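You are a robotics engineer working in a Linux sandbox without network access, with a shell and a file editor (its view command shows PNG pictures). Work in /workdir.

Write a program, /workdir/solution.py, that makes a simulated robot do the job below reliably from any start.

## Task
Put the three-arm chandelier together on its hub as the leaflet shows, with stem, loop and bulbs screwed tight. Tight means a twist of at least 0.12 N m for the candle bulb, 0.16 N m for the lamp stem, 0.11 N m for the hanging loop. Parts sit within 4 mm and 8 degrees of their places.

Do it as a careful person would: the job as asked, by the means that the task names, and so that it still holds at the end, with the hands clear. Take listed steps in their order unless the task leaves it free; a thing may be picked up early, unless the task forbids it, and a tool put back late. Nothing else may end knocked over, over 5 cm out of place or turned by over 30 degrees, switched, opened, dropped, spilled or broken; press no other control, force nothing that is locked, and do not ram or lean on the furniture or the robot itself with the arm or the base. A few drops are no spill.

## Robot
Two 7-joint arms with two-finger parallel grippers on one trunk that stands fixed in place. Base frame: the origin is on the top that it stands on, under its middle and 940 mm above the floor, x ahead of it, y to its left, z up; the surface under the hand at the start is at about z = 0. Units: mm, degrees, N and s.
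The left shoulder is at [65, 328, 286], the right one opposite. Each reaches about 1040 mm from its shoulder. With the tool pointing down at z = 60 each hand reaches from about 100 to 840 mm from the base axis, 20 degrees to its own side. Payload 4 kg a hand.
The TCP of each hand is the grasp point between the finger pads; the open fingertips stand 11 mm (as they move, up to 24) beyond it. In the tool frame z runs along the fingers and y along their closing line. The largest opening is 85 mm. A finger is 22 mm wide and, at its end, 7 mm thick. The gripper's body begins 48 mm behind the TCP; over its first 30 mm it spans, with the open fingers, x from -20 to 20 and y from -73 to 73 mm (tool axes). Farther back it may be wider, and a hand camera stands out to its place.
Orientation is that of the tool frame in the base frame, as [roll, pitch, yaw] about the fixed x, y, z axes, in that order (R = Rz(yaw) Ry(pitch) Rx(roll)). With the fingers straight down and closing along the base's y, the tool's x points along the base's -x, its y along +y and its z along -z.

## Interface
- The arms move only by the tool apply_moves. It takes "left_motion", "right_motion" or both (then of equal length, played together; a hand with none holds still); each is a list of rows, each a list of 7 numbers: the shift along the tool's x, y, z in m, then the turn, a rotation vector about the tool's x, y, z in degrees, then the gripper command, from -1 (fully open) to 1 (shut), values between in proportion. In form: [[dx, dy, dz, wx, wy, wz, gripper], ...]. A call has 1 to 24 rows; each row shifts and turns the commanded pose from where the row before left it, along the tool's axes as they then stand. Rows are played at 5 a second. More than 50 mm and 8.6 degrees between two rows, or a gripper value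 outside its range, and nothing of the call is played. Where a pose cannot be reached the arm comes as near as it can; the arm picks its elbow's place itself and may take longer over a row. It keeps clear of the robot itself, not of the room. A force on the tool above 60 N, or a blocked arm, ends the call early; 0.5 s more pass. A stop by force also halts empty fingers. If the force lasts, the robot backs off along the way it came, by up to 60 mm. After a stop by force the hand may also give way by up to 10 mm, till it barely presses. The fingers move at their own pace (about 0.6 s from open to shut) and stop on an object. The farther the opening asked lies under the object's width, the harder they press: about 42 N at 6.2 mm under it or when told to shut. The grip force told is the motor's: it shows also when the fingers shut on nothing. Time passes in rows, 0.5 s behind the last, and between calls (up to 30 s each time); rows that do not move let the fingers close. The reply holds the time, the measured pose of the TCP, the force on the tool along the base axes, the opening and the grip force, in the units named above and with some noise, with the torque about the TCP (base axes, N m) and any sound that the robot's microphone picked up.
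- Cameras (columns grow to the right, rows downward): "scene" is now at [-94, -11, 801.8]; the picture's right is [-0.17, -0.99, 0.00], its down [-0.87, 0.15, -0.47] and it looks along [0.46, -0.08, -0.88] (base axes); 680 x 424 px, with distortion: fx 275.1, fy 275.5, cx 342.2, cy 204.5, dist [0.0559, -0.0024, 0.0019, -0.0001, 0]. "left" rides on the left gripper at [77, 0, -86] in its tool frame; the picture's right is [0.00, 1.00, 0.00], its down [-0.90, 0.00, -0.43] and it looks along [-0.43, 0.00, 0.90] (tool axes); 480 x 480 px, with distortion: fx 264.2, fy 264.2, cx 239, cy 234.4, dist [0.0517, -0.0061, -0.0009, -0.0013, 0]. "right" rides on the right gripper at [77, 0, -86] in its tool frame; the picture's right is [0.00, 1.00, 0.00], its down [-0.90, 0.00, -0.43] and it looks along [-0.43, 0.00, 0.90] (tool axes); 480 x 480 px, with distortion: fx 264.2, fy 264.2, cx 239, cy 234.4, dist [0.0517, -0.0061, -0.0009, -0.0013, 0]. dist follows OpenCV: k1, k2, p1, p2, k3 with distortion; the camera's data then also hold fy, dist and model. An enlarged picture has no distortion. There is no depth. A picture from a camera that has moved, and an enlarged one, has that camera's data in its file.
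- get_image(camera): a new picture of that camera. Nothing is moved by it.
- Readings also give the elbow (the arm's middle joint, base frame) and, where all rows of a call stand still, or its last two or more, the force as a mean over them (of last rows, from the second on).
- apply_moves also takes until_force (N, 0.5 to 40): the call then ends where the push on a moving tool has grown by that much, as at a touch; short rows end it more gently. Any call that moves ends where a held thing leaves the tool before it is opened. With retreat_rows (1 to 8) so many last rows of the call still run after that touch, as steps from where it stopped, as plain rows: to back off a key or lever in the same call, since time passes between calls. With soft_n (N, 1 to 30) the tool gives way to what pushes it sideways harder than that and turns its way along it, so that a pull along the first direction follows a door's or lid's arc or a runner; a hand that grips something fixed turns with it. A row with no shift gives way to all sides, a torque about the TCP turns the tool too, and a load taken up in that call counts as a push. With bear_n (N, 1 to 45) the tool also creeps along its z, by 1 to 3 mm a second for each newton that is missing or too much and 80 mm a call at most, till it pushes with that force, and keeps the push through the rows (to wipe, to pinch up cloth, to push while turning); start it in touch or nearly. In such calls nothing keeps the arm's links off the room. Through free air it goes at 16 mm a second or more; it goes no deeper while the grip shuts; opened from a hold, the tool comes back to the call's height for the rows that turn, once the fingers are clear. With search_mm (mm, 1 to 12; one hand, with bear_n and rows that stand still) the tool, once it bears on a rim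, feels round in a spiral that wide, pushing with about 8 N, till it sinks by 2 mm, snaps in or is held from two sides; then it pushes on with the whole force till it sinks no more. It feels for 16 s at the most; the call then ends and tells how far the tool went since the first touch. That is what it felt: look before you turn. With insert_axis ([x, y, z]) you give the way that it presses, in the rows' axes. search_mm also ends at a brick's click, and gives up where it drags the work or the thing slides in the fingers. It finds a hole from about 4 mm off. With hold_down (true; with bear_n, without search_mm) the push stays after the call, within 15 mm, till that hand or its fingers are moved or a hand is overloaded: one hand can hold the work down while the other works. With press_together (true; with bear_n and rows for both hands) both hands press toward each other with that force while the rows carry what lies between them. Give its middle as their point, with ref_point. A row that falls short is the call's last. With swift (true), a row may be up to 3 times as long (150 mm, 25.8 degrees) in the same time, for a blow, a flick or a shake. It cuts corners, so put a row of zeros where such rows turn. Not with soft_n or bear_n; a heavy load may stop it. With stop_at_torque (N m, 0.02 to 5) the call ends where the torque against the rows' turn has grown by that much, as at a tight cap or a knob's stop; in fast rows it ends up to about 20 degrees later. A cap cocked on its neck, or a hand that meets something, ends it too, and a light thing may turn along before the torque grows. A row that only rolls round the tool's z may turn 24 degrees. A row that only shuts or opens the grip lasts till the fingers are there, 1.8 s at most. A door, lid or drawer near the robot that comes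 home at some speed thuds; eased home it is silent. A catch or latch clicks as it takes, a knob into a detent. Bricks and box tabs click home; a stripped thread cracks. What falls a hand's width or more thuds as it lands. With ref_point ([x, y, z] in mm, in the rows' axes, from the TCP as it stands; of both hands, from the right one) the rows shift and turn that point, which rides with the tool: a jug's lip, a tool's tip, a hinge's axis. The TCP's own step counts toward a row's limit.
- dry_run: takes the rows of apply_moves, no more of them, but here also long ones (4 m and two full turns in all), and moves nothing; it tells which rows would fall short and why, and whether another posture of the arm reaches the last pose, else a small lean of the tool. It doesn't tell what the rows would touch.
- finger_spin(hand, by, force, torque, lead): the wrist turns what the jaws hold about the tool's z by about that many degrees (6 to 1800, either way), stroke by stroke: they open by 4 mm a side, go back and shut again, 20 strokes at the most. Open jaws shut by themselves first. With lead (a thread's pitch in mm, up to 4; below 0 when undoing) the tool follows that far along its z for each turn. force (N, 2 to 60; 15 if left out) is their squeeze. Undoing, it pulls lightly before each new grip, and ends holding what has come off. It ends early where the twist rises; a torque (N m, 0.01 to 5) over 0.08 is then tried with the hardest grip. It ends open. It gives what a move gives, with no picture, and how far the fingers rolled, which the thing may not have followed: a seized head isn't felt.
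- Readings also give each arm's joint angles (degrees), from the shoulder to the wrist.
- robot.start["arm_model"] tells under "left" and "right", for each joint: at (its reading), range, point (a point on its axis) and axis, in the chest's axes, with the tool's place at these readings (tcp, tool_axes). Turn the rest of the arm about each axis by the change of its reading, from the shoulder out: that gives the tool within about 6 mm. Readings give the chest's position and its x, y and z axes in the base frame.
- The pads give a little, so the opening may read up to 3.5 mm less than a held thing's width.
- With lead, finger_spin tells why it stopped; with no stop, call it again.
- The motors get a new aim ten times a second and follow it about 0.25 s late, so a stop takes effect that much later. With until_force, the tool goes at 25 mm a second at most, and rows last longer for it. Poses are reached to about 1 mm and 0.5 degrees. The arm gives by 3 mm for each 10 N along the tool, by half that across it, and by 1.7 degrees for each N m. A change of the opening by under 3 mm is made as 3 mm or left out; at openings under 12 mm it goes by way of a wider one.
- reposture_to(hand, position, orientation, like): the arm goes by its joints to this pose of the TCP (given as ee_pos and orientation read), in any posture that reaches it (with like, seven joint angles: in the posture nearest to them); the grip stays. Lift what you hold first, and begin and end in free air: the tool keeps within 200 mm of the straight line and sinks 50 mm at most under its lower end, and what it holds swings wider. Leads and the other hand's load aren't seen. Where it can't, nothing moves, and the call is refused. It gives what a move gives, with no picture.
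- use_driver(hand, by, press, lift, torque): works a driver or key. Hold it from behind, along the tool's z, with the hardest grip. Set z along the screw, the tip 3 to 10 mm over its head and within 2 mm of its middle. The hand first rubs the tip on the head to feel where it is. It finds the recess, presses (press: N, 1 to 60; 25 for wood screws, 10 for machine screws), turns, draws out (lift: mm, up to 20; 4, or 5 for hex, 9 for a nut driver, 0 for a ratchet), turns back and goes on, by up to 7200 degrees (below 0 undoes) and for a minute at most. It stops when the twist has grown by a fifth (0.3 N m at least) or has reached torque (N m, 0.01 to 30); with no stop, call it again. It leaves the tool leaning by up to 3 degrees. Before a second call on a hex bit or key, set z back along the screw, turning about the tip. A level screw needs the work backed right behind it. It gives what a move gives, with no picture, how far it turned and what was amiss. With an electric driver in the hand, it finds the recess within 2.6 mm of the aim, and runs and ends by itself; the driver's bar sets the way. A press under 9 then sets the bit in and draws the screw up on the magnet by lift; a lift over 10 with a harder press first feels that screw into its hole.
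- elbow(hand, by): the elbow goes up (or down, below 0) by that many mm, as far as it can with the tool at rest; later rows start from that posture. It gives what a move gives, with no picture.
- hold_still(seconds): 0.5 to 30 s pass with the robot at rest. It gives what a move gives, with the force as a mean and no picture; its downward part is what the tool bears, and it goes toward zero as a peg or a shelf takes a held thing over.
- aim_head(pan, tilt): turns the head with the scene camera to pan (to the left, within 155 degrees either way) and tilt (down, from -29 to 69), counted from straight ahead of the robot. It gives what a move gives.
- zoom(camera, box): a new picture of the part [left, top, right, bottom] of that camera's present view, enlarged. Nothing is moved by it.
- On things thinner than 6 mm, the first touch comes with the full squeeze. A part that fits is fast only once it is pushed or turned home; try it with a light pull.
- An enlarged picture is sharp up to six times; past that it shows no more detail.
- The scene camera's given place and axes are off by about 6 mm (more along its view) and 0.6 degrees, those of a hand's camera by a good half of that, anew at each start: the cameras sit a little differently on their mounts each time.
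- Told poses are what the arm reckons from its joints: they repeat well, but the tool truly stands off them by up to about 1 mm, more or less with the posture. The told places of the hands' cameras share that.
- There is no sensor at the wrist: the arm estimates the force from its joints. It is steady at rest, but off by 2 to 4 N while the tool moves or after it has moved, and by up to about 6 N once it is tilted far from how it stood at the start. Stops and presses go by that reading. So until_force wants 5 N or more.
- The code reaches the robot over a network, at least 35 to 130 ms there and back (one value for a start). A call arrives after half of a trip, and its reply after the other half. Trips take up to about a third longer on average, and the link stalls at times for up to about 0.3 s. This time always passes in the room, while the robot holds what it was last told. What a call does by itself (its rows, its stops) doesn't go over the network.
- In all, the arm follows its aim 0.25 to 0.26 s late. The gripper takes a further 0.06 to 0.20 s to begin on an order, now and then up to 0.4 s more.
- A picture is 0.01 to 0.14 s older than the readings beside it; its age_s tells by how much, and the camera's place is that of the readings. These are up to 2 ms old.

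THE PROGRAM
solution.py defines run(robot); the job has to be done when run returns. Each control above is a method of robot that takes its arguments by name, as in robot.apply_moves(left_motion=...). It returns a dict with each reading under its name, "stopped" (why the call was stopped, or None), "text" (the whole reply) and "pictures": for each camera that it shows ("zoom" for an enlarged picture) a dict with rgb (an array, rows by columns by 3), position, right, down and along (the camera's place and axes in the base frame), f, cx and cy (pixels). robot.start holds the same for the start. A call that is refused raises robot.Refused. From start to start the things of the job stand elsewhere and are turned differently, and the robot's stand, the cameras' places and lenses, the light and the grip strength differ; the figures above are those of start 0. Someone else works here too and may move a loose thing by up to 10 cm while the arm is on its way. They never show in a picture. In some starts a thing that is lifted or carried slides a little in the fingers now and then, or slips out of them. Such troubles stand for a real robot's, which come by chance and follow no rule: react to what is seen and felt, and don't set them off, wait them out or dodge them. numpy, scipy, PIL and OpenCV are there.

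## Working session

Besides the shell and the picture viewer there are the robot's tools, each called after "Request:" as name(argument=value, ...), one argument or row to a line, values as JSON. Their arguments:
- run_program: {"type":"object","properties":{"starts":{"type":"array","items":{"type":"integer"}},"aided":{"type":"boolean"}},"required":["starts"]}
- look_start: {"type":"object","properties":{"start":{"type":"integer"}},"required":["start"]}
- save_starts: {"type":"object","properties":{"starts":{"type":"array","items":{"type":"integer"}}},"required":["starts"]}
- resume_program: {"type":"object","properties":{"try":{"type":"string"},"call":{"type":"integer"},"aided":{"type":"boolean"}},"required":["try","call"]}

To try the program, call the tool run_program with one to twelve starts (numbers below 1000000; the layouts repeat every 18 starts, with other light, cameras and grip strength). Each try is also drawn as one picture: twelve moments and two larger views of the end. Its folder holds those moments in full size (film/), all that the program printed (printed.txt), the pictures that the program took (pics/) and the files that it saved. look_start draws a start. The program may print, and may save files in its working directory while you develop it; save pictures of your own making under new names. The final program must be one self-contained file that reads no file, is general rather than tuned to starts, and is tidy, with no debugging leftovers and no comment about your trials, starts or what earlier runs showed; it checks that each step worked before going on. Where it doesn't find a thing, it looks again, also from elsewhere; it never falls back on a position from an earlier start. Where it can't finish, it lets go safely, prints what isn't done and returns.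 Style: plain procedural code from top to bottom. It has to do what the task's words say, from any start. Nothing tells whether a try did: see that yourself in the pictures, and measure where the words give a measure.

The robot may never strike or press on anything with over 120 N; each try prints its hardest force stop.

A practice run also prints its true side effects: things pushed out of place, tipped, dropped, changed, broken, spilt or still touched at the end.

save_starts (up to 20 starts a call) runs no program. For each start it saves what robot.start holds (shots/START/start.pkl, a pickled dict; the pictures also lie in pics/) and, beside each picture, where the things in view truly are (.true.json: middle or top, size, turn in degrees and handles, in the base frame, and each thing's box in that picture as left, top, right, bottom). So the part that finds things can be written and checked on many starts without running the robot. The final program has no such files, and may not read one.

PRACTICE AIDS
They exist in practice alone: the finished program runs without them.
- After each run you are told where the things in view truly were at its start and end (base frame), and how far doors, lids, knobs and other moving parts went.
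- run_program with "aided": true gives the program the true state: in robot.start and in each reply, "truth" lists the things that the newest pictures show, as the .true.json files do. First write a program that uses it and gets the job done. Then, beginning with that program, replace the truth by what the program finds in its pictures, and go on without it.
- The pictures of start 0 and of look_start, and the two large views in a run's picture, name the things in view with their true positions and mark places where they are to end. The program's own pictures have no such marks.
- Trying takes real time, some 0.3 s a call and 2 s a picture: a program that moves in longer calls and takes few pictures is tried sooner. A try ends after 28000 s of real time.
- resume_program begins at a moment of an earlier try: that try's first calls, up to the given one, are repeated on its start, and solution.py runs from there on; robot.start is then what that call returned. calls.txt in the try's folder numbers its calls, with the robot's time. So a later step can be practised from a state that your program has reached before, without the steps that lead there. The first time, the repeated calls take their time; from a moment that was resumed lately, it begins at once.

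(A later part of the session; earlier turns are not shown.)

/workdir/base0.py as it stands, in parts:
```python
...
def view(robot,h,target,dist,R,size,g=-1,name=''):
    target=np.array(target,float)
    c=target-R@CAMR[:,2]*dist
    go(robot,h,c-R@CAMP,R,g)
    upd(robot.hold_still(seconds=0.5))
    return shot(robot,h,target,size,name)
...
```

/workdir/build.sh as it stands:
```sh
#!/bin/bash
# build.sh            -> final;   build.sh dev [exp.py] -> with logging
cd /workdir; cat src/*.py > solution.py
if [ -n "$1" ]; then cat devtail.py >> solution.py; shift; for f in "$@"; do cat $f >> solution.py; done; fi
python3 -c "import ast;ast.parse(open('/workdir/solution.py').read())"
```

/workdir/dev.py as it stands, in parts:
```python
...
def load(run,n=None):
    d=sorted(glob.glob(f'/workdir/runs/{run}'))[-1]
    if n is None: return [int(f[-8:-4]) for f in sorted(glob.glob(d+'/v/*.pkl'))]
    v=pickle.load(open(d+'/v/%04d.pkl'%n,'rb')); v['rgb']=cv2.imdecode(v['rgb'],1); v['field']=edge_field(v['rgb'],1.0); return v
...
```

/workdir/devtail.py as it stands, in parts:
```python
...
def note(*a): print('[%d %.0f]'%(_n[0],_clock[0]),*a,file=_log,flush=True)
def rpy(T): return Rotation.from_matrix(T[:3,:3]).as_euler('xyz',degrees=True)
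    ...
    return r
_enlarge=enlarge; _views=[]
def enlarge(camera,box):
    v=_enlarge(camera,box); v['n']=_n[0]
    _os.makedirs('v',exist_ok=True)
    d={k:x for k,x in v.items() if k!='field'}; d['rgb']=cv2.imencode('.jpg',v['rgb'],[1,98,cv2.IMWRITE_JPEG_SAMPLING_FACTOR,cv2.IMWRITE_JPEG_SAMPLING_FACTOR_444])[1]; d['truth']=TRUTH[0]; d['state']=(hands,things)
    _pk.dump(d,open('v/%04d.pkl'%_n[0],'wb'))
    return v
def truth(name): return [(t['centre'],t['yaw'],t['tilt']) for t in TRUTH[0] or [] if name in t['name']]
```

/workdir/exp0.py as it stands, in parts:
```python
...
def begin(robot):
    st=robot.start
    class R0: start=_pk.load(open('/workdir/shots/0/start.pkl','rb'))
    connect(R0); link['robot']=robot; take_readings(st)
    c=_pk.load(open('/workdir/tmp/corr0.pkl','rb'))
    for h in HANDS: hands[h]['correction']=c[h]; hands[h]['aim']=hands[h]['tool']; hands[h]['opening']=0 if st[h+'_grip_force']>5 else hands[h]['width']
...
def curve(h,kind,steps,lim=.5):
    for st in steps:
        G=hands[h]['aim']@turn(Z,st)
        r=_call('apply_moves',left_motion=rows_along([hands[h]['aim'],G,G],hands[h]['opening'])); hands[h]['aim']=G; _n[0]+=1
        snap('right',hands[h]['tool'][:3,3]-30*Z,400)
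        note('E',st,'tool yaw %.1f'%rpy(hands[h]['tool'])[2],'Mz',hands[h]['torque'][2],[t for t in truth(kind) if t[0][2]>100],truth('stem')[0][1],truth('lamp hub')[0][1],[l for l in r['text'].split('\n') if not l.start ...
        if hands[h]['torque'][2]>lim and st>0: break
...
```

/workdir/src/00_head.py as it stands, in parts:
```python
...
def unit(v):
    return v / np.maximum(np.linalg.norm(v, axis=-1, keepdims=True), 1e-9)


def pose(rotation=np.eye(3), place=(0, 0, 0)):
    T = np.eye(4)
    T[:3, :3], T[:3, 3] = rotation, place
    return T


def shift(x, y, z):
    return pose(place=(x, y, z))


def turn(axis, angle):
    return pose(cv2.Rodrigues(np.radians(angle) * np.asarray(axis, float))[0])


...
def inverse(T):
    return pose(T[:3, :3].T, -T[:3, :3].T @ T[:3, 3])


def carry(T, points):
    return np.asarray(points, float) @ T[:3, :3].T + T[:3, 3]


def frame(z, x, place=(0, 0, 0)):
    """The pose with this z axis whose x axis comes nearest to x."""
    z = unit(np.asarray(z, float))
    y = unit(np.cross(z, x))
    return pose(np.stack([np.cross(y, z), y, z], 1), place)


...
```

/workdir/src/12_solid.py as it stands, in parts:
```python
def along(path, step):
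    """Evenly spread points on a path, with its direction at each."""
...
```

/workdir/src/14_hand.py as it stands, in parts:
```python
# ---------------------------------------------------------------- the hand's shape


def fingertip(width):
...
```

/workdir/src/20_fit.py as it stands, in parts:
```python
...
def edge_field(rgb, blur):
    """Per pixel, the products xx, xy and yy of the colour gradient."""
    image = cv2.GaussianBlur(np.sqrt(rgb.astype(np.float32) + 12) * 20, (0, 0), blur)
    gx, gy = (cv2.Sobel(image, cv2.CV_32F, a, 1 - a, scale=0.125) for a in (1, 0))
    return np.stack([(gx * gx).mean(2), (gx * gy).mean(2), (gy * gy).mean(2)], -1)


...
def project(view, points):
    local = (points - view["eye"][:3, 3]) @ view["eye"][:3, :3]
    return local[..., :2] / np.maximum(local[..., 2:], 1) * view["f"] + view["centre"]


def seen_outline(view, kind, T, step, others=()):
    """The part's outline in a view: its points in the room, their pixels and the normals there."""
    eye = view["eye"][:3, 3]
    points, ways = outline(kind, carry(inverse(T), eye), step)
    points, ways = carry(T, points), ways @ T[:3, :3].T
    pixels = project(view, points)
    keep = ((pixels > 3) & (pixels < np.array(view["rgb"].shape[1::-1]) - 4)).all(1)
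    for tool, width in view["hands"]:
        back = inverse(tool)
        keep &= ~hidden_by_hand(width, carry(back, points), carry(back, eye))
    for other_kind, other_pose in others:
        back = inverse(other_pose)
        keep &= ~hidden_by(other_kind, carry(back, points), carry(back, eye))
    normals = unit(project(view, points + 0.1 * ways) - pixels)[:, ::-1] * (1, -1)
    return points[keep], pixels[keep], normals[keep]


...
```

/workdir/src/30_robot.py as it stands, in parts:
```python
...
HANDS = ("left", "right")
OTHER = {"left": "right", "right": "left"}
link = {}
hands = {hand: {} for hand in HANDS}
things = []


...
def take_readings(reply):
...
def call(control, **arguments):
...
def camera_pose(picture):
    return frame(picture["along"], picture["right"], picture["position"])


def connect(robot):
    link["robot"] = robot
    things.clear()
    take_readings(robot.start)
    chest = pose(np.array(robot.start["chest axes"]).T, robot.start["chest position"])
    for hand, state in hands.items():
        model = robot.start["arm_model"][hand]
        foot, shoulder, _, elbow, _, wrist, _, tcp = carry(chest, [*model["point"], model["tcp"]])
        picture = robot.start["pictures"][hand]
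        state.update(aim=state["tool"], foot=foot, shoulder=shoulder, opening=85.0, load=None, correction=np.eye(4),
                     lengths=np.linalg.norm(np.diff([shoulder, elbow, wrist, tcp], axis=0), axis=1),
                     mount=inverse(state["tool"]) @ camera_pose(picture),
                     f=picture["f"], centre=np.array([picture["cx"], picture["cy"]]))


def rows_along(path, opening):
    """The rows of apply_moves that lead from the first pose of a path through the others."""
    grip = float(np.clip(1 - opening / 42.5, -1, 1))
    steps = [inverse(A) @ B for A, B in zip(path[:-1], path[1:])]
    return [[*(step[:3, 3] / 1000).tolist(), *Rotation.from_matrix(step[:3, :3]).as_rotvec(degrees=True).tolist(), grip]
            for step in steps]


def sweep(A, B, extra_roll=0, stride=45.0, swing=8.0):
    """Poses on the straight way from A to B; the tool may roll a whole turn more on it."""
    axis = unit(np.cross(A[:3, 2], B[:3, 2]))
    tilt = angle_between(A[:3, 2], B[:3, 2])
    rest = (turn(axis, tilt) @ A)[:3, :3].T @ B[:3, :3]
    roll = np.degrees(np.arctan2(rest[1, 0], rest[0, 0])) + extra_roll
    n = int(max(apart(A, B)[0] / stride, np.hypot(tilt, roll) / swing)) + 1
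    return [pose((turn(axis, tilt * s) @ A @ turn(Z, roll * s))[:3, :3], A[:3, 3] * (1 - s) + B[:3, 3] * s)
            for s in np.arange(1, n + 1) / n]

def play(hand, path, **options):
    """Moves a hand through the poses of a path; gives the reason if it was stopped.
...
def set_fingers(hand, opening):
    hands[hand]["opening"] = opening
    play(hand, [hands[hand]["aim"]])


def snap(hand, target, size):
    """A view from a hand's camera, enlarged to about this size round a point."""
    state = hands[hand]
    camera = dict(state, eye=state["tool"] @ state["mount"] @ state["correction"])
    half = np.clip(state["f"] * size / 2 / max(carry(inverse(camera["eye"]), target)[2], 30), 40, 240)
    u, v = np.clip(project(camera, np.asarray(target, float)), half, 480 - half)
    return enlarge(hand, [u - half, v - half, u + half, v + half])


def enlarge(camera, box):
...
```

```bash
cd /workdir && grep -v "   \. " runs/018_start0/log.txt | cut -c1-160
```

```text
[10 455] E stop at 229.69985664943556 0.24 j7 -33.1
[12 457] E stop at 234.40063752733514 0.18 j7 -29.3
[14 459] E stop at 238.89983937524534 -0.04 j7 -25.0
[16 461] E stop at 243.29957441715908 0.05 j7 -21.2
[18 463] E stop at 247.59955845097582 0.04 j7 -17.3
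[20 465] E stop at 252.79939075044288 0.02 j7 -13.5
[22 467] E stop at 257.19883382933875 0.23 j7 -8.8
[24 468] E stop at 260.99855044232186 0.02 j7 -5.9
[26 470] E stop at 265.0984003281499 0.07 j7 -2.2
[28 472] E stop at 267.1982863598662 -0.02 j7 -0.3
[30 474] E stop at 269.6978888150871 0.01 j7 1.2
[32 476] E stop at 271.9980164653634 -0.03 j7 2.9
[34 478] E stop at 274.5974991390746 0.09 j7 4.8
[36 479] E stop at 278.8971421357231 0.21 j7 8.7
[38 481] E stop at 280.6964963905348 0.45 j7 10.1
[39 482] E twist 0.38
[42 484] E 0 tool yaw -10.4 Mz 0.13 [([357.0, 2.0, 162.0], 45.0, 0)] 45.0 -99.0 []
[44 484] E -3 tool yaw -7.7 Mz 0.07 [([357.0, 2.0, 162.0], 47.0, 0)] 47.0 -97.0 []
[46 484] E -3 tool yaw -5.2 Mz -0.21 [([357.0, 2.0, 162.0], 49.0, 0)] 49.0 -96.0 []
[48 484] E -3 tool yaw -1.9 Mz -0.3 [([357.0, 2.0, 162.0], 49.0, 0)] 49.0 -96.0 []
[50 484] E -3 tool yaw 1.3 Mz -0.16 [([357.0, 2.0, 162.0], 50.0, 0)] 50.0 -96.0 []
[52 484] E -3 tool yaw 3.9 Mz -0.29 [([357.0, 2.0, 162.0], 50.0, 0)] 50.0 -96.0 []
[54 484] E -3 tool yaw 6.8 Mz -0.38 [([357.0, 2.0, 162.0], 51.0, 0)] 51.0 -96.0 []
[56 484] E -3 tool yaw 9.7 Mz -0.4 [([357.0, 2.0, 162.0], 53.0, 0)] 53.0 -95.0 []
[58 484] E 3 tool yaw 7.6 Mz 0.06 [([357.0, 2.0, 162.0], 51.0, 0)] 51.0 -98.0 []
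[60 484] E 3 tool yaw 5.3 Mz 0.56 [([357.0, 2.0, 162.0], 49.0, 0)] 49.0 -99.0 []
[61 495] E twist 0.45000000000000007
[67 502] E moved [ 0.11 -0.3   0.88 -0.69 -2.94 -0.12] 0.49474625030322655
[80 520] E at handover [-0.    1.14  0.55 -0.46 -0.01  3.  ] 0.6339136125061731
[102 541] M loop [0.71 0.66] rel [ 0.43  0.14 25.02] inh [-0.34 -0.25 45.51] [-0.67 -1.1 ] target [356.37   2.44 217.37] [ 0.35 -0.31]
[106 542] M loop [0.66 0.67] rel [-0.05 -0.67  5.58] inh [-0.39 -0.33 45.49] [-0.6  -1.36] target [356.25   2.54 217.05] [ 0.28 -0.23]
[107 546] E rel [  0.21   0.72 104.27]
[135 632] E stop at 923.6970318385969 0.28 j7 23.4
[136 634] E twist 0.05000000000000002
[139 636] E 0 tool yaw -23.6 Mz 0.23 [([357.0, 2.0, 233.0], 156.0, 0)] 50.0 -98.0 []
[141 636] E -3 tool yaw -20.5 Mz 0.27 [([357.0, 2.0, 233.0], 159.0, 0)] 50.0 -98.0 []
[143 636] E -3 tool yaw -17.5 Mz 0.08 [([356.0, 1.0, 233.0], 162.0, 0)] 50.0 -98.0 []
[145 636] E -3 tool yaw -14.6 Mz 0.12 [([357.0, 1.0, 233.0], 165.0, 0)] 50.0 -98.0 []
[147 636] E -3 tool yaw -11.8 Mz 0.01 [([356.0, 1.0, 233.0], 168.0, 0)] 50.0 -98.0 []
[149 636] E -3 tool yaw -8.7 Mz -0.07 [([356.0, 1.0, 233.0], 171.0, 0)] 50.0 -98.0 []
[151 636] E -3 tool yaw -5.8 Mz -0.09 [([356.0, 1.0, 233.0], 174.0, 0)] 50.0 -98.0 []
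[153 636] E -3 tool yaw -2.8 Mz -0.05 [([356.0, 1.0, 233.0], 177.0, 0)] 50.0 -98.0 []
[155 636] E 3 tool yaw -5.2 Mz 0.01 [([356.0, 1.0, 233.0], 175.0, 0)] 50.0 -98.0 []
[157 636] E 3 tool yaw -8.4 Mz 0.17 [([356.0, 1.0, 233.0], 172.0, 0)] 50.0 -98.0 []
[159 636] E 3 tool yaw -11.6 Mz 0.08 [([356.0, 1.0, 233.0], 168.0, 0)] 50.0 -98.0 []
[161 636] E 3 tool yaw -14.3 Mz 0.05 [([357.0, 1.0, 233.0], 166.0, 0)] 50.0 -98.0 []
[163 636] E 3 tool yaw -17.2 Mz 0.14 [([356.0, 1.0, 233.0], 163.0, 0)] 50.0 -98.0 []
[165 636] E 3 tool yaw -20.3 Mz 0.15 [([356.0, 1.0, 233.0], 160.0, 0)] 50.0 -98.0 []
[167 636] E 3 tool yaw -23.3 Mz 0.11 [([357.0, 1.0, 233.0], 157.0, 0)] 50.0 -98.0 []
[169 636] E 3 tool yaw -26.6 Mz 0.11 [([356.0, 1.0, 233.0], 153.0, 0)] 50.0 -98.0 []
[171 636] E 3 tool yaw -29.4 Mz 0.15 [([357.0, 1.0, 233.0], 151.0, 0)] 50.0 -98.0 []
[173 636] E 3 tool yaw -32.5 Mz 0.21 [([357.0, 2.0, 233.0], 148.0, 0)] 50.0 -98.0 []
[175 636] E 3 tool yaw -35.5 Mz 0.12 [([356.0, 1.0, 233.0], 144.0, 0)] 50.0 -98.0 []
[177 636] E 3 tool yaw -38.3 Mz 0.14 [([356.0, 1.0, 233.0], 142.0, 0)] 50.0 -98.0 []
[179 636] E 3 tool yaw -41.3 Mz 0.14 [([356.0, 2.0, 233.0], 139.0, 0)] 50.0 -98.0 []
[181 636] E 3 tool yaw -44.7 Mz 0.1 [([357.0, 2.0, 233.0], 135.0, 0)] 50.0 -98.0 []
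[183 636] E 3 tool yaw -47.5 Mz 0.15 [([357.0, 2.0, 233.0], 132.0, 0)] 50.0 -98.0 []
[185 636] E 3 tool yaw -50.4 Mz 0.15 [([357.0, 2.0, 233.0], 130.0, 0)] 50.0 -98.0 []
[187 636] E 3 tool yaw -53.6 Mz 0.11 [([357.0, 2.0, 233.0], 126.0, 0)] 50.0 -98.0 []
[189 636] E 3 tool yaw -56.4 Mz 0.08 [([357.0, 1.0, 233.0], 124.0, 0)] 50.0 -98.0 []
[191 636] E 3 tool yaw -59.5 Mz 0.15 [([357.0, 2.0, 233.0], 120.0, 0)] 50.0 -98.0 []
[193 636] E 3 tool yaw -62.5 Mz 0.1 [([357.0, 1.0, 233.0], 117.0, 0)] 50.0 -98.0 []
[194 666] E twist -0.009999999999999995
```

```bash
cd /workdir && python3 - <<'EOF'
exec(open('dev.py').read())
for run in ('012_start0','016_start0','017_start0','018_start0'):
    N=load(run); last=None
    for n in N:
        d=pickle.load(open(f'runs/{run}/v/%04d.pkl'%n,'rb'))
        t=[(t['name'],t['centre'],t['size'],t['yaw'],t.get('tilt')) for t in d['truth'] if 'jig' in t['name'] or 'board' in t['name'] or 'hub' in t['name'] and 'cover' not in t['name']]
        if t!=last: print(run,n,t)
        last=t
EOF
sed -n 8,50p runs/018_start0/log.txt | cut -c1-330
```

```text
012_start0 16 [('lamp hub', [357.0, 2.0, 73.0], [58.0, 58.0, 98.0], -91.0, 0)]
012_start0 24 [('lamp hub', [357.0, 2.0, 73.0], [58.0, 58.0, 98.0], -92.0, 0)]
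012_start0 29 [('lamp hub', [357.0, 2.0, 73.0], [58.0, 58.0, 98.0], -91.0, 0)]
012_start0 49 [('lamp hub', [356.0, 2.0, 73.0], [58.0, 58.0, 98.0], -92.0, 1)]
012_start0 54 [('lamp hub', [357.0, 2.0, 73.0], [58.0, 58.0, 98.0], -92.0, 0)]
016_start0 13 [('lamp hub', [357.0, 2.0, 73.0], [58.0, 58.0, 98.0], -93.0, 0)]
016_start0 30 [('lamp trim board', [353.0, -265.0, 13.0], [235.0, 360.0, 27.0], -92.0, 0)]
016_start0 42 [('lamp arm board', [357.0, 225.0, 20.0], [265.0, 360.0, 41.0], -90.0, 0)]
016_start0 63 [('lamp hub', [357.0, 2.0, 73.0], [58.0, 58.0, 98.0], -93.0, 0)]
016_start0 72 [('lamp hub', [357.0, 2.0, 73.0], [58.0, 58.0, 98.0], -94.0, 0)]
016_start0 77 [('lamp hub', [357.0, 2.0, 73.0], [58.0, 58.0, 98.0], -93.0, 0)]
016_start0 82 [('lamp hub', [357.0, 2.0, 73.0], [58.0, 58.0, 98.0], -93.0, 1)]
016_start0 92 [('lamp hub', [357.0, 2.0, 73.0], [58.0, 58.0, 98.0], -93.0, 0)]
017_start0 2 [('lamp hub', [357.0, 2.0, 73.0], [58.0, 58.0, 98.0], -93.0, 0)]
017_start0 49 [('lamp hub', [357.0, 2.0, 73.0], [58.0, 58.0, 98.0], -94.0, 0)]
017_start0 56 [('lamp trim board', [353.0, -265.0, 13.0], [235.0, 360.0, 27.0], -92.0, 0)]
017_start0 68 [('lamp arm board', [357.0, 225.0, 20.0], [265.0, 360.0, 41.0], -90.0, 0)]
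017_start0 92 [('lamp hub', [357.0, 2.0, 73.0], [58.0, 58.0, 98.0], -94.0, 0)]
017_start0 101 [('lamp hub', [358.0, 2.0, 73.0], [58.0, 58.0, 98.0], -93.0, 1)]
017_start0 106 [('lamp hub', [357.0, 2.0, 73.0], [58.0, 58.0, 98.0], -93.0, 1)]
017_start0 121 [('lamp hub', [357.0, 2.0, 73.0], [58.0, 58.0, 98.0], -92.0, 1)]
017_start0 126 [('lamp hub', [357.0, 2.0, 73.0], [58.0, 58.0, 98.0], -92.0, 0)]
018_start0 42 [('lamp hub', [356.0, 2.0, 73.0], [58.0, 58.0, 98.0], -99.0, 0)]
018_start0 44 [('lamp hub', [357.0, 2.0, 73.0], [58.0, 58.0, 98.0], -97.0, 0)]
018_start0 46 [('lamp hub', [356.0, 2.0, 73.0], [58.0, 58.0, 98.0], -96.0, 0)]
018_start0 56 [('lamp hub', [356.0, 2.0, 73.0], [58.0, 58.0, 98.0], -95.0, 0)]
018_start0 58 [('lamp hub', [356.0, 2.0, 73.0], [58.0, 58.0, 98.0], -98.0, 0)]
018_start0 60 [('lamp hub', [356.0, 2.0, 73.0], [58.0, 58.0, 98.0], -99.0, 0)]
018_start0 67 [('lamp trim board', [353.0, -265.0, 13.0], [235.0, 360.0, 27.0], -92.0, 0)]
018_start0 79 [('lamp arm board', [357.0, 225.0, 20.0], [265.0, 360.0, 41.0], -90.0, 0)]
018_start0 100 [('lamp hub', [356.0, 2.0, 73.0], [58.0, 58.0, 98.0], -99.0, 0)]
018_start0 139 [('lamp hub', [357.0, 2.0, 73.0], [58.0, 58.0, 98.0], -98.0, 0)]
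018_start0 149 [('lamp hub', [356.0, 2.0, 73.0], [58.0, 58.0, 98.0], -98.0, 0)]
018_start0 151 [('lamp hub', [357.0, 2.0, 73.0], [58.0, 58.0, 98.0], -98.0, 0)]
018_start0 153 [('lamp hub', [356.0, 2.0, 73.0], [58.0, 58.0, 98.0], -98.0, 0)]
018_start0 157 [('lamp hub', [357.0, 2.0, 73.0], [58.0, 58.0, 98.0], -98.0, 0)]
[8 451]    . apply_moves l {'left_motion': 1} [357.    2.3 177.7] F [-0.4 -1.6  0.4] M [ 0.17 -0.1   0.24] w 32.0 g 41.5 j7 -77.5  
[9 454]    . apply_moves l {'left_motion': 24, 'stop_at_torque': 0.08} [357.2   2.3 177.5] F [-0.9 -0.4 -0.8] M [-0.16  0.06  0.08] w 32.0 g 41.5 j7 -34.7 stopped in row 11 (left hand): the torque grew by the amount asked; the commanded pose is now the measured one ['stopped in row 11 (left hand): the torque grew by the amount a
[10 455]    . apply_moves l {'left_motion': 2} [357.2   2.1 177.5] F [-1.3 -0.4  1.3] M [-0.21  0.03  0.24] w 32.0 g 41.4 j7 -33.1  
[10 455] E stop at 229.69985664943556 0.24 j7 -33.1
[11 456]    . apply_moves l {'left_motion': 22, 'stop_at_torque': 0.08} [357.1   2.3 177.5] F [-0.6  0.3  0.4] M [-0.26 -0.08  0.04] w 32.0 g 41.9 j7 -30.7 stopped in row 2 (left hand): the torque grew by the amount asked; the commanded pose is now the measured one ['stopped in row 2 (left hand): the torque grew by the amount as
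[12 457]    . apply_moves l {'left_motion': 2} [357.1   2.2 177.5] F [-1.4 -0.8  2.4] M [-0.18  0.03  0.18] w 32.0 g 41.8 j7 -29.3  
[12 457] E stop at 234.40063752733514 0.18 j7 -29.3
[13 458]    . apply_moves l {'left_motion': 21, 'stop_at_torque': 0.12} [357.3   2.4 177.5] F [ 0.   0.2 -0.7] M [-0.06 -0.01 -0.16] w 32.0 g 41.9 j7 -26.5 stopped in row 2 (left hand): the torque grew by the amount asked; the commanded pose is now the measured one ['stopped in row 2 (left hand): the torque grew by the amount as
[14 459]    . apply_moves l {'left_motion': 2} [357.3   2.3 177.5] F [-0.1 -0.6  2.8] M [ 0.13  0.02 -0.04] w 32.0 g 41.9 j7 -25.0  
[14 459] E stop at 238.89983937524534 -0.04 j7 -25.0
[15 460]    . apply_moves l {'left_motion': 24, 'stop_at_torque': 0.33999999999999997} [357.5   2.6 177.4] F [1.2 0.3 0.5] M [-0.08  0.17 -0.07] w 32.0 g 41.8 j7 -22.7 stopped in row 2 (left hand): the torque grew by the amount asked; the commanded pose is now the measured one ['stopped in row 2 (left hand): the torque grew by t
[16 461]    . apply_moves l {'left_motion': 2} [357.5   2.3 177.4] F [-0.5 -0.6  2. ] M [0.05 0.04 0.05] w 32.0 g 42.5 j7 -21.2  
[16 461] E stop at 243.29957441715908 0.05 j7 -21.2
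[17 462]    . apply_moves l {'left_motion': 23, 'stop_at_torque': 0.25} [358.1   2.7 177.4] F [0. 0. 0.] M [ 0.16 -0.31 -0.26] w 31.6 g 42.0 j7 -18.8 stopped in row 2 (left hand): the torque grew by the amount asked; the commanded pose is now the measured one ['stopped in row 2 (left hand): the torque grew by the amount asked; t
[18 463]    . apply_moves l {'left_motion': 2} [357.6   2.1 177.7] F [0.8 0.6 2.7] M [ 0.04 -0.24  0.04] w 31.6 g 41.6 j7 -17.3  
[18 463] E stop at 247.59955845097582 0.04 j7 -17.3
[19 464]    . apply_moves l {'left_motion': 22, 'stop_at_torque': 0.26} [356.7   2.3 177.3] F [-0.6  0.9  0.6] M [-0.09  0.08 -0.19] w 31.2 g 42.1 j7 -14.6 stopped in row 2 (left hand): the torque grew by the amount asked; the commanded pose is now the measured one ['stopped in row 2 (left hand): the torque grew by the amount as
[20 465]    . apply_moves l {'left_motion': 2} [357.3   2.  177.3] F [-1.9  1.6  3.5] M [-0.18  0.11  0.02] w 31.2 g 41.7 j7 -13.5  
[20 465] E stop at 252.79939075044288 0.02 j7 -13.5
[21 466]    . apply_moves l {'left_motion': 21, 'stop_at_torque': 0.27999999999999997} [357.8   2.1 177.3] F [-0.3  0.2 -0.4] M [-0.16 -0.11  0.17] w 30.8 g 42.1 j7 -10.5 stopped in row 3 (left hand): the torque grew by the amount asked; the commanded pose is now the measured one ['stopped in row 3 (left hand): the torque grew b
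[22 467]    . apply_moves l {'left_motion': 2} [357.3   2.  177.3] F [ 1.2 -1.8  4.5] M [0.16 0.07 0.23] w 30.8 g 41.5 j7 -8.8  
[22 467] E stop at 257.19883382933875 0.23 j7 -8.8
[23 468]    . apply_moves l {'left_motion': 20, 'stop_at_torque': 0.08} [357.7   2.1 177.2] F [ 0.3 -1.2  0.9] M [ 0.2  -0.13 -0.06] w 31.2 g 41.3 j7 -7.5 stopped in row 2 (left hand): the torque grew by the amount asked; the commanded pose is now the measured one ['stopped in row 2 (left hand): the torque grew by the amount ask
[24 468]    . apply_moves l {'left_motion': 2} [357.6   2.  177.2] F [-0.1 -1.2  4.1] M [ 0.28 -0.03  0.02] w 31.2 g 42.0 j7 -5.9  
[24 468] E stop at 260.99855044232186 0.02 j7 -5.9
[25 469]    . apply_moves l {'left_motion': 20, 'stop_at_torque': 0.27999999999999997} [357.7   2.4 177.2] F [-0.6 -0.1  0.1] M [ 0.17 -0.2  -0.04] w 31.2 g 42.3 j7 -3.7 stopped in row 2 (left hand): the torque grew by the amount asked; the commanded pose is now the measured one ['stopped in row 2 (left hand): the torque grew by
[26 470]    . apply_moves l {'left_motion': 2} [358.2   2.5 177.2] F [-0.8 -1.2  2.5] M [ 0.16 -0.34  0.07] w 31.2 g 42.1 j7 -2.2  
[26 470] E stop at 265.0984003281499 0.07 j7 -2.2
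[27 471]    . apply_moves l {'left_motion': 19, 'stop_at_torque': 0.22999999999999998} [358.    2.7 177.1] F [-1.2  0.1  0.9] M [ 0.07 -0.08 -0.05] w 31.2 g 41.8 j7 -2.0 stopped in row 2 (left hand): the torque grew by the amount asked; the commanded pose is now the measured one ['stopped in row 2 (left hand): the torque grew by
[28 472]    . apply_moves l {'left_motion': 2} [358.2   2.5 177.1] F [-0.1 -1.   2.5] M [-0.01 -0.01 -0.02] w 31.2 g 41.8 j7 -0.3  
[28 472] E stop at 267.1982863598662 -0.02 j7 -0.3
[29 473]    . apply_moves l {'left_motion': 18, 'stop_at_torque': 0.32} [358.1   2.8 177.1] F [0.6 0.4 0.2] M [-0.1   0.02 -0.01] w 31.2 g 42.1 j7 -0.2 stopped in row 2 (left hand): the torque grew by the amount asked; the commanded pose is now the measured one ['stopped in row 2 (left hand): the torque grew by the amount asked;
[30 474]    . apply_moves l {'left_motion': 2} [358.    2.4 177.1] F [-0.2  1.5  2.1] M [-0.12  0.06  0.01] w 31.2 g 41.8 j7 1.2  
[30 474] E stop at 269.6978888150871 0.01 j7 1.2
[31 475]    . apply_moves l {'left_motion': 18, 'stop_at_torque': 0.29} [357.9   2.3 177. ] F [-0.6  0.1 -0.5] M [ 0.01 -0.11 -0.08] w 31.2 g 41.9 j7 1.5 stopped in row 2 (left hand): the torque grew by the amount asked; the commanded pose is now the measured one ['stopped in row 2 (left hand): the torque grew by the amount aske
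[32 476]    . apply_moves l {'left_motion': 2} [358.1   2.1 177. ] F [ 0.1 -1.2  1.6] M [ 0.1  -0.13 -0.03] w 31.2 g 42.2 j7 2.9  
[32 476] E stop at 271.9980164653634 -0.03 j7 2.9
[33 477]    . apply_moves l {'left_motion': 17, 'stop_at_torque': 0.32999999999999996} [357.8   2.1 177. ] F [ 1.  -0.8 -0.1] M [-0.02  0.01 -0.17] w 31.6 g 41.9 j7 3.5 stopped in row 2 (left hand): the torque grew by the amount asked; the commanded pose is now the measured one ['stopped in row 2 (left hand): the torque grew by 
[34 478]    . apply_moves l {'left_motion': 2} [357.6   1.6 177. ] F [-0.2 -1.5  1.8] M [0.04 0.01 0.09] w 31.6 g 41.4 j7 4.8  
[34 478] E stop at 274.5974991390746 0.09 j7 4.8
[35 478]    . apply_moves l {'left_motion': 17, 'stop_at_torque': 0.21} [357.7   2.1 176.9] F [-1.   1.   0.1] M [-0.19 -0.25  0.09] w 31.6 g 41.8 j7 7.5 stopped in row 2 (left hand): the torque grew by the amount asked; the commanded pose is now the measured one ['stopped in row 2 (left hand): the torque grew by the amount aske
[36 479]    . apply_moves l {'left_motion': 2} [357.7   1.7 176.9] F [-0.6 -0.8  1.3] M [-0.24 -0.1   0.21] w 31.6 g 41.8 j7 8.7  
[36 479] E stop at 278.8971421357231 0.21 j7 8.7
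```

```bash
cd /workdir && tail -1 runs/018_start0/calls.txt; cat > exp1.py <<'EOF'
def run(robot):
    begin(robot); h='left'
    set_fingers(h,50); A=hands[h]['aim']; play(h,[A@turn(Z,-a) for a in np.linspace(0,180,9)[1:]]); set_fingers(h,0)
    curve(h,'loop',[20]*4+[4]*22,.9)
    held=hands[h]['torque'][2]; set_fingers(h,45); note('E twist',held-hands[h]['torque'][2])
    set_fingers(h,0); curve(h,'loop',[-4]*10,.9)
EOF
./build.sh dev exp0.py exp1.py
```

```text
533 666.0 s apply_moves
```

Request:
resume_program(
  try="018_start0",
  call=533,
  aided=true,
)

```text
start 0: the program ran to its end; ended at 712 s after 77 calls; force stops 0; side effects: pl jig was pushed out of place; pl loop is still touched; picture: runs/019_start0/film.png
truly, at the start (base frame, mm): lamp arm middle [188.0, 143.0, 14.0], turned 137.0 degrees; drip cup middle [163.0, -206.0, 12.0], turned 111.0 degrees; candle sleeve middle [171.0, -390.0, 23.0], turned -168.0 degrees; lamp arm middle [343.0, 225.0, 23.0], turned 49.0 degrees; drip cup middle [310.0, -196.0, 15.0], turned -92.0 degrees; candle sleeve middle [274.0, -131.0, 23.0], turned 148.0 degrees; lamp arm middle [601.0, 117.0, 10.0], turned 123.0 degrees; drip cup middle [389.0, -137.0, 12.0], turned 137.0 degrees; candle sleeve middle [557.0, -233.0, 13.0], turned -92.0 degrees; hub cover middle [421.0, 309.0, 17.0], turned -9.0 degrees; candle bulb middle [420.0, -244.0, 26.0], turned -120.0 degrees; candle bulb middle [297.0, -286.0, 26.0], turned 93.0 degrees; candle bulb middle [504.0, -347.0, 26.0], turned -72.0 degrees; lamp stem middle [497.0, -161.0, 25.0], turned 115.0 degrees; hanging loop middle [441.0, -306.0, 17.0], turned -101.0 degrees; lamp hub middle [357.0, 2.0, 73.0], turned -92.0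 degrees
truly, at the end (base frame, mm): lamp arm middle [306.0, 48.0, 101.0], turned 137.0 degrees; drip cup middle [163.0, -206.0, 12.0], turned 111.0 degrees; candle sleeve middle [171.0, -390.0, 23.0], turned -168.0 degrees; lamp arm middle [343.0, 225.0, 23.0], turned 49.0 degrees; drip cup middle [272.0, 79.0, 99.0], turned -48.0 degrees; candle sleeve middle [273.0, 78.0, 119.0], turned -172.0 degrees; lamp arm middle [601.0, 117.0, 10.0], turned 123.0 degrees; drip cup middle [389.0, -137.0, 12.0], turned 137.0 degrees; candle sleeve middle [557.0, -233.0, 13.0], turned -92.0 degrees; hub cover middle [357.0, 1.0, 98.0], turned -49.0 degrees; candle bulb middle [273.0, 79.0, 173.0], turned -11.0 degrees; candle bulb middle [297.0, -286.0, 26.0], turned 93.0 degrees; candle bulb middle [504.0, -347.0, 26.0], turned -72.0 degrees; lamp stem middle [357.0, 0.0, 162.0], turned 7.0 degrees; hanging loop middle [357.0, 0.0, 233.0], turned -11.0 degrees; lamp hub middle [357.0, 0.0, 73.0], turned -133.0 degrees
```

```bash
cd /workdir && grep -v "   \. " runs/019_start0/log.txt | cut -c1-160
```

```text
[5 672] E 20 tool yaw 97.3 Mz 0.04 [([357.0, 2.0, 233.0], 97.0, 0)] 50.0 -98.0 []
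[7 672] E 20 tool yaw 77.4 Mz 0.17 [([357.0, 2.0, 233.0], 77.0, 0)] 50.0 -98.0 []
[9 672] E 20 tool yaw 57.4 Mz 0.18 [([357.0, 1.0, 233.0], 57.0, 0)] 50.0 -98.0 []
[11 672] E 20 tool yaw 37.5 Mz 0.19 [([357.0, 2.0, 233.0], 37.0, 0)] 50.0 -98.0 []
[13 672] E 4 tool yaw 33.7 Mz 0.1 [([358.0, 1.0, 233.0], 34.0, 1)] 50.0 -98.0 []
[15 672] E 4 tool yaw 29.6 Mz 0.11 [([358.0, 1.0, 233.0], 29.0, 1)] 50.0 -98.0 []
[17 672] E 4 tool yaw 25.7 Mz 0.08 [([357.0, 1.0, 233.0], 26.0, 0)] 50.0 -98.0 []
[19 672] E 4 tool yaw 21.5 Mz 0.12 [([358.0, 1.0, 233.0], 21.0, 1)] 50.0 -99.0 []
[21 672] E 4 tool yaw 17.7 Mz 0.21 [([357.0, 1.0, 233.0], 18.0, 1)] 50.0 -99.0 []
[23 672] E 4 tool yaw 13.5 Mz 0.2 [([358.0, 1.0, 233.0], 14.0, 1)] 50.0 -99.0 []
[25 672] E 4 tool yaw 9.7 Mz 0.18 [([358.0, 1.0, 233.0], 10.0, 1)] 50.0 -99.0 []
[27 672] E 4 tool yaw 5.8 Mz 0.27 [([357.0, 1.0, 233.0], 6.0, 0)] 49.0 -99.0 []
[29 672] E 4 tool yaw 1.9 Mz 0.19 [([357.0, 1.0, 233.0], 2.0, 0)] 49.0 -99.0 []
[31 672] E 4 tool yaw -1.7 Mz 0.29 [([357.0, 1.0, 233.0], -1.0, 0)] 48.0 -99.0 []
[33 672] E 4 tool yaw -5.7 Mz 0.39 [([358.0, 0.0, 233.0], -5.0, 0)] 44.0 -101.0 []
[35 672] E 4 tool yaw -9.9 Mz 0.39 [([357.0, 0.0, 233.0], -9.0, 0)] 40.0 -105.0 []
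[37 672] E 4 tool yaw -13.6 Mz 0.42 [([357.0, 0.0, 233.0], -13.0, 0)] 37.0 -107.0 []
[39 672] E 4 tool yaw -17.6 Mz 0.43 [([357.0, 0.0, 233.0], -17.0, 0)] 33.0 -110.0 []
[41 672] E 4 tool yaw -21.5 Mz 0.55 [([357.0, 0.0, 233.0], -21.0, 0)] 29.0 -113.0 []
[43 672] E 4 tool yaw -25.4 Mz 0.45 [([357.0, 0.0, 233.0], -25.0, 0)] 25.0 -116.0 []
[45 672] E 4 tool yaw -29.5 Mz 0.52 [([357.0, 0.0, 233.0], -29.0, 0)] 21.0 -120.0 []
[47 672] E 4 tool yaw -33.5 Mz 0.61 [([357.0, 0.0, 233.0], -33.0, 0)] 17.0 -124.0 []
[49 672] E 4 tool yaw -37.6 Mz 0.65 [([357.0, 0.0, 233.0], -37.0, 0)] 13.0 -127.0 []
[51 672] E 4 tool yaw -41.7 Mz 0.63 [([357.0, 0.0, 233.0], -41.0, 0)] 9.0 -131.0 []
[53 672] E 4 tool yaw -45.6 Mz 0.59 [([357.0, 0.0, 233.0], -45.0, 0)] 5.0 -134.0 []
[55 672] E 4 tool yaw -49.4 Mz 0.55 [([357.0, 0.0, 233.0], -49.0, 0)] 1.0 -137.0 []
[56 701] E twist 0.5800000000000001
[59 702] E -4 tool yaw -46.5 Mz 0.01 [([356.0, 0.0, 232.0], -46.0, 0)] 3.0 -135.0 []
[61 702] E -4 tool yaw -43.0 Mz -0.03 [([357.0, 0.0, 232.0], -43.0, 0)] 5.0 -133.0 []
[63 702] E -4 tool yaw -38.9 Mz -0.11 [([357.0, 0.0, 233.0], -39.0, 0)] 5.0 -133.0 []
[65 702] E -4 tool yaw -34.6 Mz -0.12 [([357.0, 0.0, 233.0], -35.0, 0)] 6.0 -133.0 []
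[67 702] E -4 tool yaw -30.8 Mz 0.01 [([357.0, 0.0, 233.0], -31.0, 0)] 6.0 -133.0 []
[69 702] E -4 tool yaw -26.6 Mz -0.02 [([357.0, 0.0, 233.0], -27.0, 0)] 6.0 -133.0 []
[71 702] E -4 tool yaw -22.5 Mz 0.0 [([357.0, 0.0, 233.0], -23.0, 0)] 7.0 -133.0 []
[73 702] E -4 tool yaw -18.7 Mz -0.03 [([357.0, 0.0, 233.0], -19.0, 0)] 7.0 -133.0 []
[75 702] E -4 tool yaw -14.4 Mz -0.02 [([357.0, 0.0, 233.0], -15.0, 0)] 7.0 -133.0 []
[77 702] E -4 tool yaw -10.8 Mz 0.04 [([357.0, 0.0, 233.0], -11.0, 0)] 7.0 -133.0 []
```

```bash
cd /workdir
grep "left_motion': 8}" runs/016_start0/log.txt | cut -c1-160 | tail -5; python3 - <<'EOF'
import pickle,glob,numpy as np
for f in sorted(glob.glob('/workdir/shots/*/start.pkl'),key=lambda f:int(f.split('/')[-2])):
    s=pickle.load(open(f,'rb')); print(f.split('/')[-2],s['left_ee_pos'],s['right_ee_pos'],s['left_orientation'][2],s['right_orientation'][2],np.round(s['left_joint angles']),np.round(s['right_joint angles']),s['head pan, tilt'])
EOF
```

```text
[22 299]    . apply_moves l {'left_motion': 8} [357.4   3.3 301.2] F [ 0.1 -1.6  0.9] M [ 0.17 -0.01 -0.05] w 72.4 g 0.0 j7 -54.9  
[74 358]    . apply_moves l {'left_motion': 8} [356.6   2.  179.1] F [-0.6 -0.3 -0.1] M [-0.12 -0.06  0.04] w 44.8 g 0.1 j7 -22.6  
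[79 370]    . apply_moves l {'left_motion': 8} [356.2   1.8 179.3] F [ 0.7 -0.5 -0.7] M [-0.03  0.06  0.07] w 44.8 g 0.1 j7 1.0  
[84 381]    . apply_moves l {'left_motion': 8} [356.4   2.3 178.9] F [ 0.   0.2 -0.2] M [-0.13  0.05  0.11] w 44.8 g 0.1 j7 4.1  
[89 393]    . apply_moves l {'left_motion': 8} [356.6   2.8 178.3] F [ 0.1 -0.8  0.4] M [-0.1   0.1  -0.01] w 44.8 g 0.0 j7 6.8  
0 [427.3, 335.4, 382.2] [367.6, -81.9, 376.6] 180.0 -179.9 [117. -22.  93.  86.  22.  92. 158.] [ 26.  12. -17.  81.   4.  88. 138.] [-9.5, 62.1]
1 [426.8, 171.0, 320.8] [503.2, -206.0, 296.8] -179.9 179.9 [-11.  18. -47.  88.  14.  79. 143.] [-17.  31. -55.  80.  25.  82. 142.] [-23.6, 61.1]
2 [363.9, 281.0, 387.5] [456.4, -53.1, 364.0] 180.0 180.0 [120. -36.  64.  94.  32. 102. 125.] [ 27.  24. -13.  66.   5.  90. 141.] [-3.0, 62.4]
3 [305.7, 219.9, 400.8] [459.7, -16.7, 360.2] -180.0 -180.0 [ 68.  -9.  36.  96.   6.  92. 148.] [ 38.  27.   1.  61.  -0.  92. 142.] [5.1, 62.8]
4 [380.0, 259.1, 316.8] [441.1, -129.7, 298.0] 180.0 180.0 [129. -43.  69. 103.  39.  94. 116.] [  2.  22. -38.  86.  13.  77. 140.] [3.8, 62.5]
5 [433.6, 327.8, 354.2] [454.7, -66.8, 374.9] -179.9 180.0 [-53.  35. -94.  87.  35.  94. 142.] [ 24.  23. -16.  66.   6.  92. 141.] [15.5, 68.8]
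6 [411.8, 356.0, 336.9] [374.7, -32.8, 338.9] -179.9 180.0 [112. -35.  78.  96.  35.  92. 144.] [ 39.  17.  -6.  80.   2.  83. 135.] [18.4, 68.8]
7 [468.7, 411.9, 356.0] [376.6, 11.2, 357.7] 179.9 179.9 [  12.   15.   31.   82.   -8.   85. -160.] [ 49.  21.   3.  71.  -1.  88. 134.] [10.9, 65.0]
8 [421.4, 183.3, 344.3] [424.0, -177.3, 327.1] 179.9 179.9 [-16.  17. -50.  86.  13.  83. 145.] [-18.  20. -56.  88.  16.  81. 141.] [-10.3, 62.6]
9 [420.5, 186.2, 331.8] [355.1, -124.4, 382.6] 179.9 179.9 [ -2.  13. -30.  89.   6.  80. 152.] [ 12.   8. -26.  85.   3.  88. 142.] [-10.4, 61.7]
10 [381.0, 256.6, 303.4] [440.2, -133.1, 334.2] -180.0 179.9 [129. -42.  71. 105.  39.  91. 117.] [ -1.  21. -42.  81.  14.  83. 140.] [-6.2, 62.6]
11 [379.8, 258.9, 386.8] [453.4, -74.7, 367.9] 179.9 179.9 [-23.   4. -37.  89.   2.  88. 166.] [ 22.  23. -17.  68.   6.  90. 142.] [1.5, 62.0]
12 [450.1, 436.8, 377.0] [369.2, -74.4, 323.7] -179.9 -180.0 [  22.   15.   51.   81.  -12.   89. -152.] [ 27.  14. -16.  88.   4.  78. 137.] [-5.0, 59.6]
13 [478.0, 447.8, 367.7] [372.2, -58.0, 352.7] 179.9 179.7 [  15.   19.   46.   77.  -14.   90. -151.] [ 32.  15. -12.  81.   3.  84. 136.] [-1.1, 61.9]
18 [443.0, 314.5, 300.6] [362.8, -99.4, 379.3] 179.9 179.9 [-49.  31. -81.  94.  31.  82. 145.] [ 20.  10. -22.  83.   4.  88. 139.] [-7.3, 61.0]
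19 [424.0, 177.6, 358.2] [425.7, -174.3, 374.1] 180.0 -180.0 [ -2.  14. -33.  84.   7.  85. 150.] [-10.  16. -45.  80.  11.  88. 146.] [-23.0, 67.0]
36 [435.3, 325.4, 366.2] [455.9, -62.3, 381.9] 179.9 -180.0 [-52.  24. -78.  85.  23.  90. 155.] [ 27.  24. -12.  63.   5.  93. 142.] [-20.4, 68.8]
37 [429.2, 163.2, 345.3] [422.8, -181.7, 341.1] 180.0 180.0 [ -1.  16. -33.  84.   9.  83. 147.] [-20.  20. -59.  86.  17.  84. 141.] [-11.2, 64.6]
```

```bash
cd /workdir && python3 - <<'EOF'
s=open('src/30_robot.py').read()
s=s.replace('''hands = {hand: {} for hand in HANDS}
''','''hands = {hand: {} for hand in HANDS}
cameras = {camera: {} for camera in (*HANDS, "scene")}
''').replace('''link = {}
''','''OUTWARD = {"left": Y, "right": -Y}
link = {}
''')
a=s.index('def connect'); b=s.index('def rows_along')
s=s[:a]+'''def connect(robot):
    link["robot"] = robot
    things.clear()
    take_readings(robot.start)
    chest = pose(np.array(robot.start["chest axes"]).T, robot.start["chest position"])
    for hand, state in hands.items():
        model = robot.start["arm_model"][hand]
        _, shoulder, _, elbow, _, wrist, _, tcp = carry(chest, [*model["point"], model["tcp"]])
        state.update(aim=state["tool"], shoulder=shoulder, opening=85.0, load=None,
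                     lengths=np.linalg.norm(np.diff([shoulder, elbow, wrist, tcp], axis=0), axis=1))
    for camera, state in cameras.items():
        picture = robot.start["pictures"][camera]
        state.update(mount=inverse(carrier(camera)) @ camera_pose(picture), correction=np.eye(4), f=picture["f"],
                     centre=np.array([picture["cx"], picture["cy"]]), size=np.array(picture["rgb"].shape[1::-1]))


def carrier(camera):
    return hands[camera]["tool"] if camera in hands else np.eye(4)


def wrist_at(hand, tool):
    return tool[..., :3, 3] - tool[..., :3, 2] * hands[hand]["lengths"][2]


def limb(hand):
    """Points along the middle of an arm, from its foot to the hand."""
    state = hands[hand]
    return along([state["shoulder"] - 180 * Z, state["shoulder"], state["elbow"], wrist_at(hand, state["tool"]),
                  carry(state["tool"], -240 * Z)], 40)[0]


'''+s[b:]
a=s.index('def snap')
s=s[:a]+'''def snap(camera, target, size):
    """A view from a camera, enlarged to about this size round a point."""
    state = cameras[camera]
    lens = dict(state, eye=carrier(camera) @ state["mount"] @ state["correction"])
    depth = max(carry(inverse(lens["eye"]), target)[2], 30)
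    half = state["size"] / 2 * np.clip(state["f"] * size / depth / state["size"][1], 1 / 6, 1)
    spot = np.clip(project(lens, np.asarray(target, float)), half, state["size"] - half)
    box = [int(round(a)) for a in (*(spot - half), *(spot + half))]
    picture = call("zoom", camera=camera, box=box)["pictures"]["zoom"]
    return dict(camera=camera, rgb=picture["rgb"], field=edge_field(picture["rgb"], 1.0), f=picture["f"],
                eye=camera_pose(picture) @ state["correction"], centre=np.array([picture["cx"], picture["cy"]]),
                hands=[(hand["tool"], hand["width"]) for hand in hands.values()],
                limbs=np.concatenate([limb(hand) for hand in HANDS]))


'''
open('src/30_robot.py','w').write(s)
s=open('src/14_hand.py').read()
s+='''def hidden_by_limbs(limbs, points, eye):
    """Which points the arms hide from an eye, given points along their middles."""
    limbs = limbs - eye
    depth = unit(points - eye) @ limbs.T
    return (((limbs ** 2).sum(1) - depth ** 2 < LIMB_RADIUS ** 2) & (depth > 0)
            & (depth < np.linalg.norm(points - eye, axis=1, keepdims=True))).any(1)


'''
s=s.replace('''the hand's shape

''','''the robot's shape

LIMB_RADIUS = 52.0

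''')
open('src/14_hand.py','w').write(s)
s=open('src/20_fit.py').read()
s=s.replace('''    for tool, width in view["hands"]:''','''    keep &= ~hidden_by_limbs(view["limbs"], points, eye)
    for tool, width in view["hands"]:''')
open('src/20_fit.py','w').write(s)
s=open('devtail.py').read()
s=s.replace('_enlarge=enlarge','_snap=snap').replace('def enlarge(camera,box):\n    v=_enlarge(camera,box)','def snap(*a):\n    v=_snap(*a)').replace("(hands,things)","(hands,things,cameras)")
open('devtail.py','w').write(s)
EOF
cat > exp1.py <<'EOF'
def go(h,*goals):
    for G in goals:
        for e in (0,360,-360):
            rows=rows_along([hands[h]['aim'],*sweep(hands[h]['aim'],G,e,100,30)],hands[h]['opening'])
            if 'every row' in call('dry_run',**{h+'_motion':rows})['text']: break
        else: note('NO WAY'); e=0
        play(h,sweep(hands[h]['aim'],G,e)+[G])
def repost(h,G,like):
    call('reposture_to',hand=h,position=G[:3,3].tolist(),orientation=rpy(G).tolist(),like=like); hands[h]['aim']=G
    note('J',hands[h]['joints'],hands[h]['elbow'])
def run(robot):
    connect(robot); TRUTH[0]=robot.start['truth']
    for h in HANDS:
        o=OUTWARD[h]
        repost(h,frame(-Z,X,(380,0,400)+o*520),[30,15,0,85,0,80,0])
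    V=snap('scene',(357,-50,60),450)
    hub=np.array(truth('lamp hub')[0][0]); hub[2]=82
    for x in (210,490):
        for y in (-300,0,300): snap('scene',(x,hub[1]+y,20),290)
    for h in HANDS:
        o=OUTWARD[h]; note('dance',h)
        for z,x,d in ((-Z,X,240),(-Z,X,90),(-Z,-o,90),(-Z,-X,90),(-Z,-X-o,240),(-Z-o*.6,-X,110),(-Z+X*.5,-o,110)):
            go(h,frame(z,x,hub)@shift(0,0,-d)); snap(h,hub+Z*5,110); note('J',hands[h]['joints'],hands[h]['elbow'])
        note('scan',h)
        for x,y in ((0,150),(-180,150),(-180,340),(0,340),(160,340),(160,150)):
            spot=np.array([hub[0]+x,hub[1],20])+o*y
            G=frame(-Z+o*.16,o); G[:3,3]=spot+Z*460-G[:3,:3]@cameras[h]['mount'][:3,3]
            go(h,G); snap(h,spot,400); note('J',hands[h]['joints'],hands[h]['elbow'])
            if x==0: snap(h,hub+o*240,900)
        G=frame(-Z-o,o,hub*(1,1,0)+o*290+Z*290); go(h,G); note('J',hands[h]['joints'],hands[h]['elbow'])
        snap(h,hub+Z*5,110)
        repost(h,G,[35,10,0,110,-45,80,-30]); snap(h,hub+Z*5,110)
EOF
./build.sh dev exp1.py
```

```text
(no output)
```

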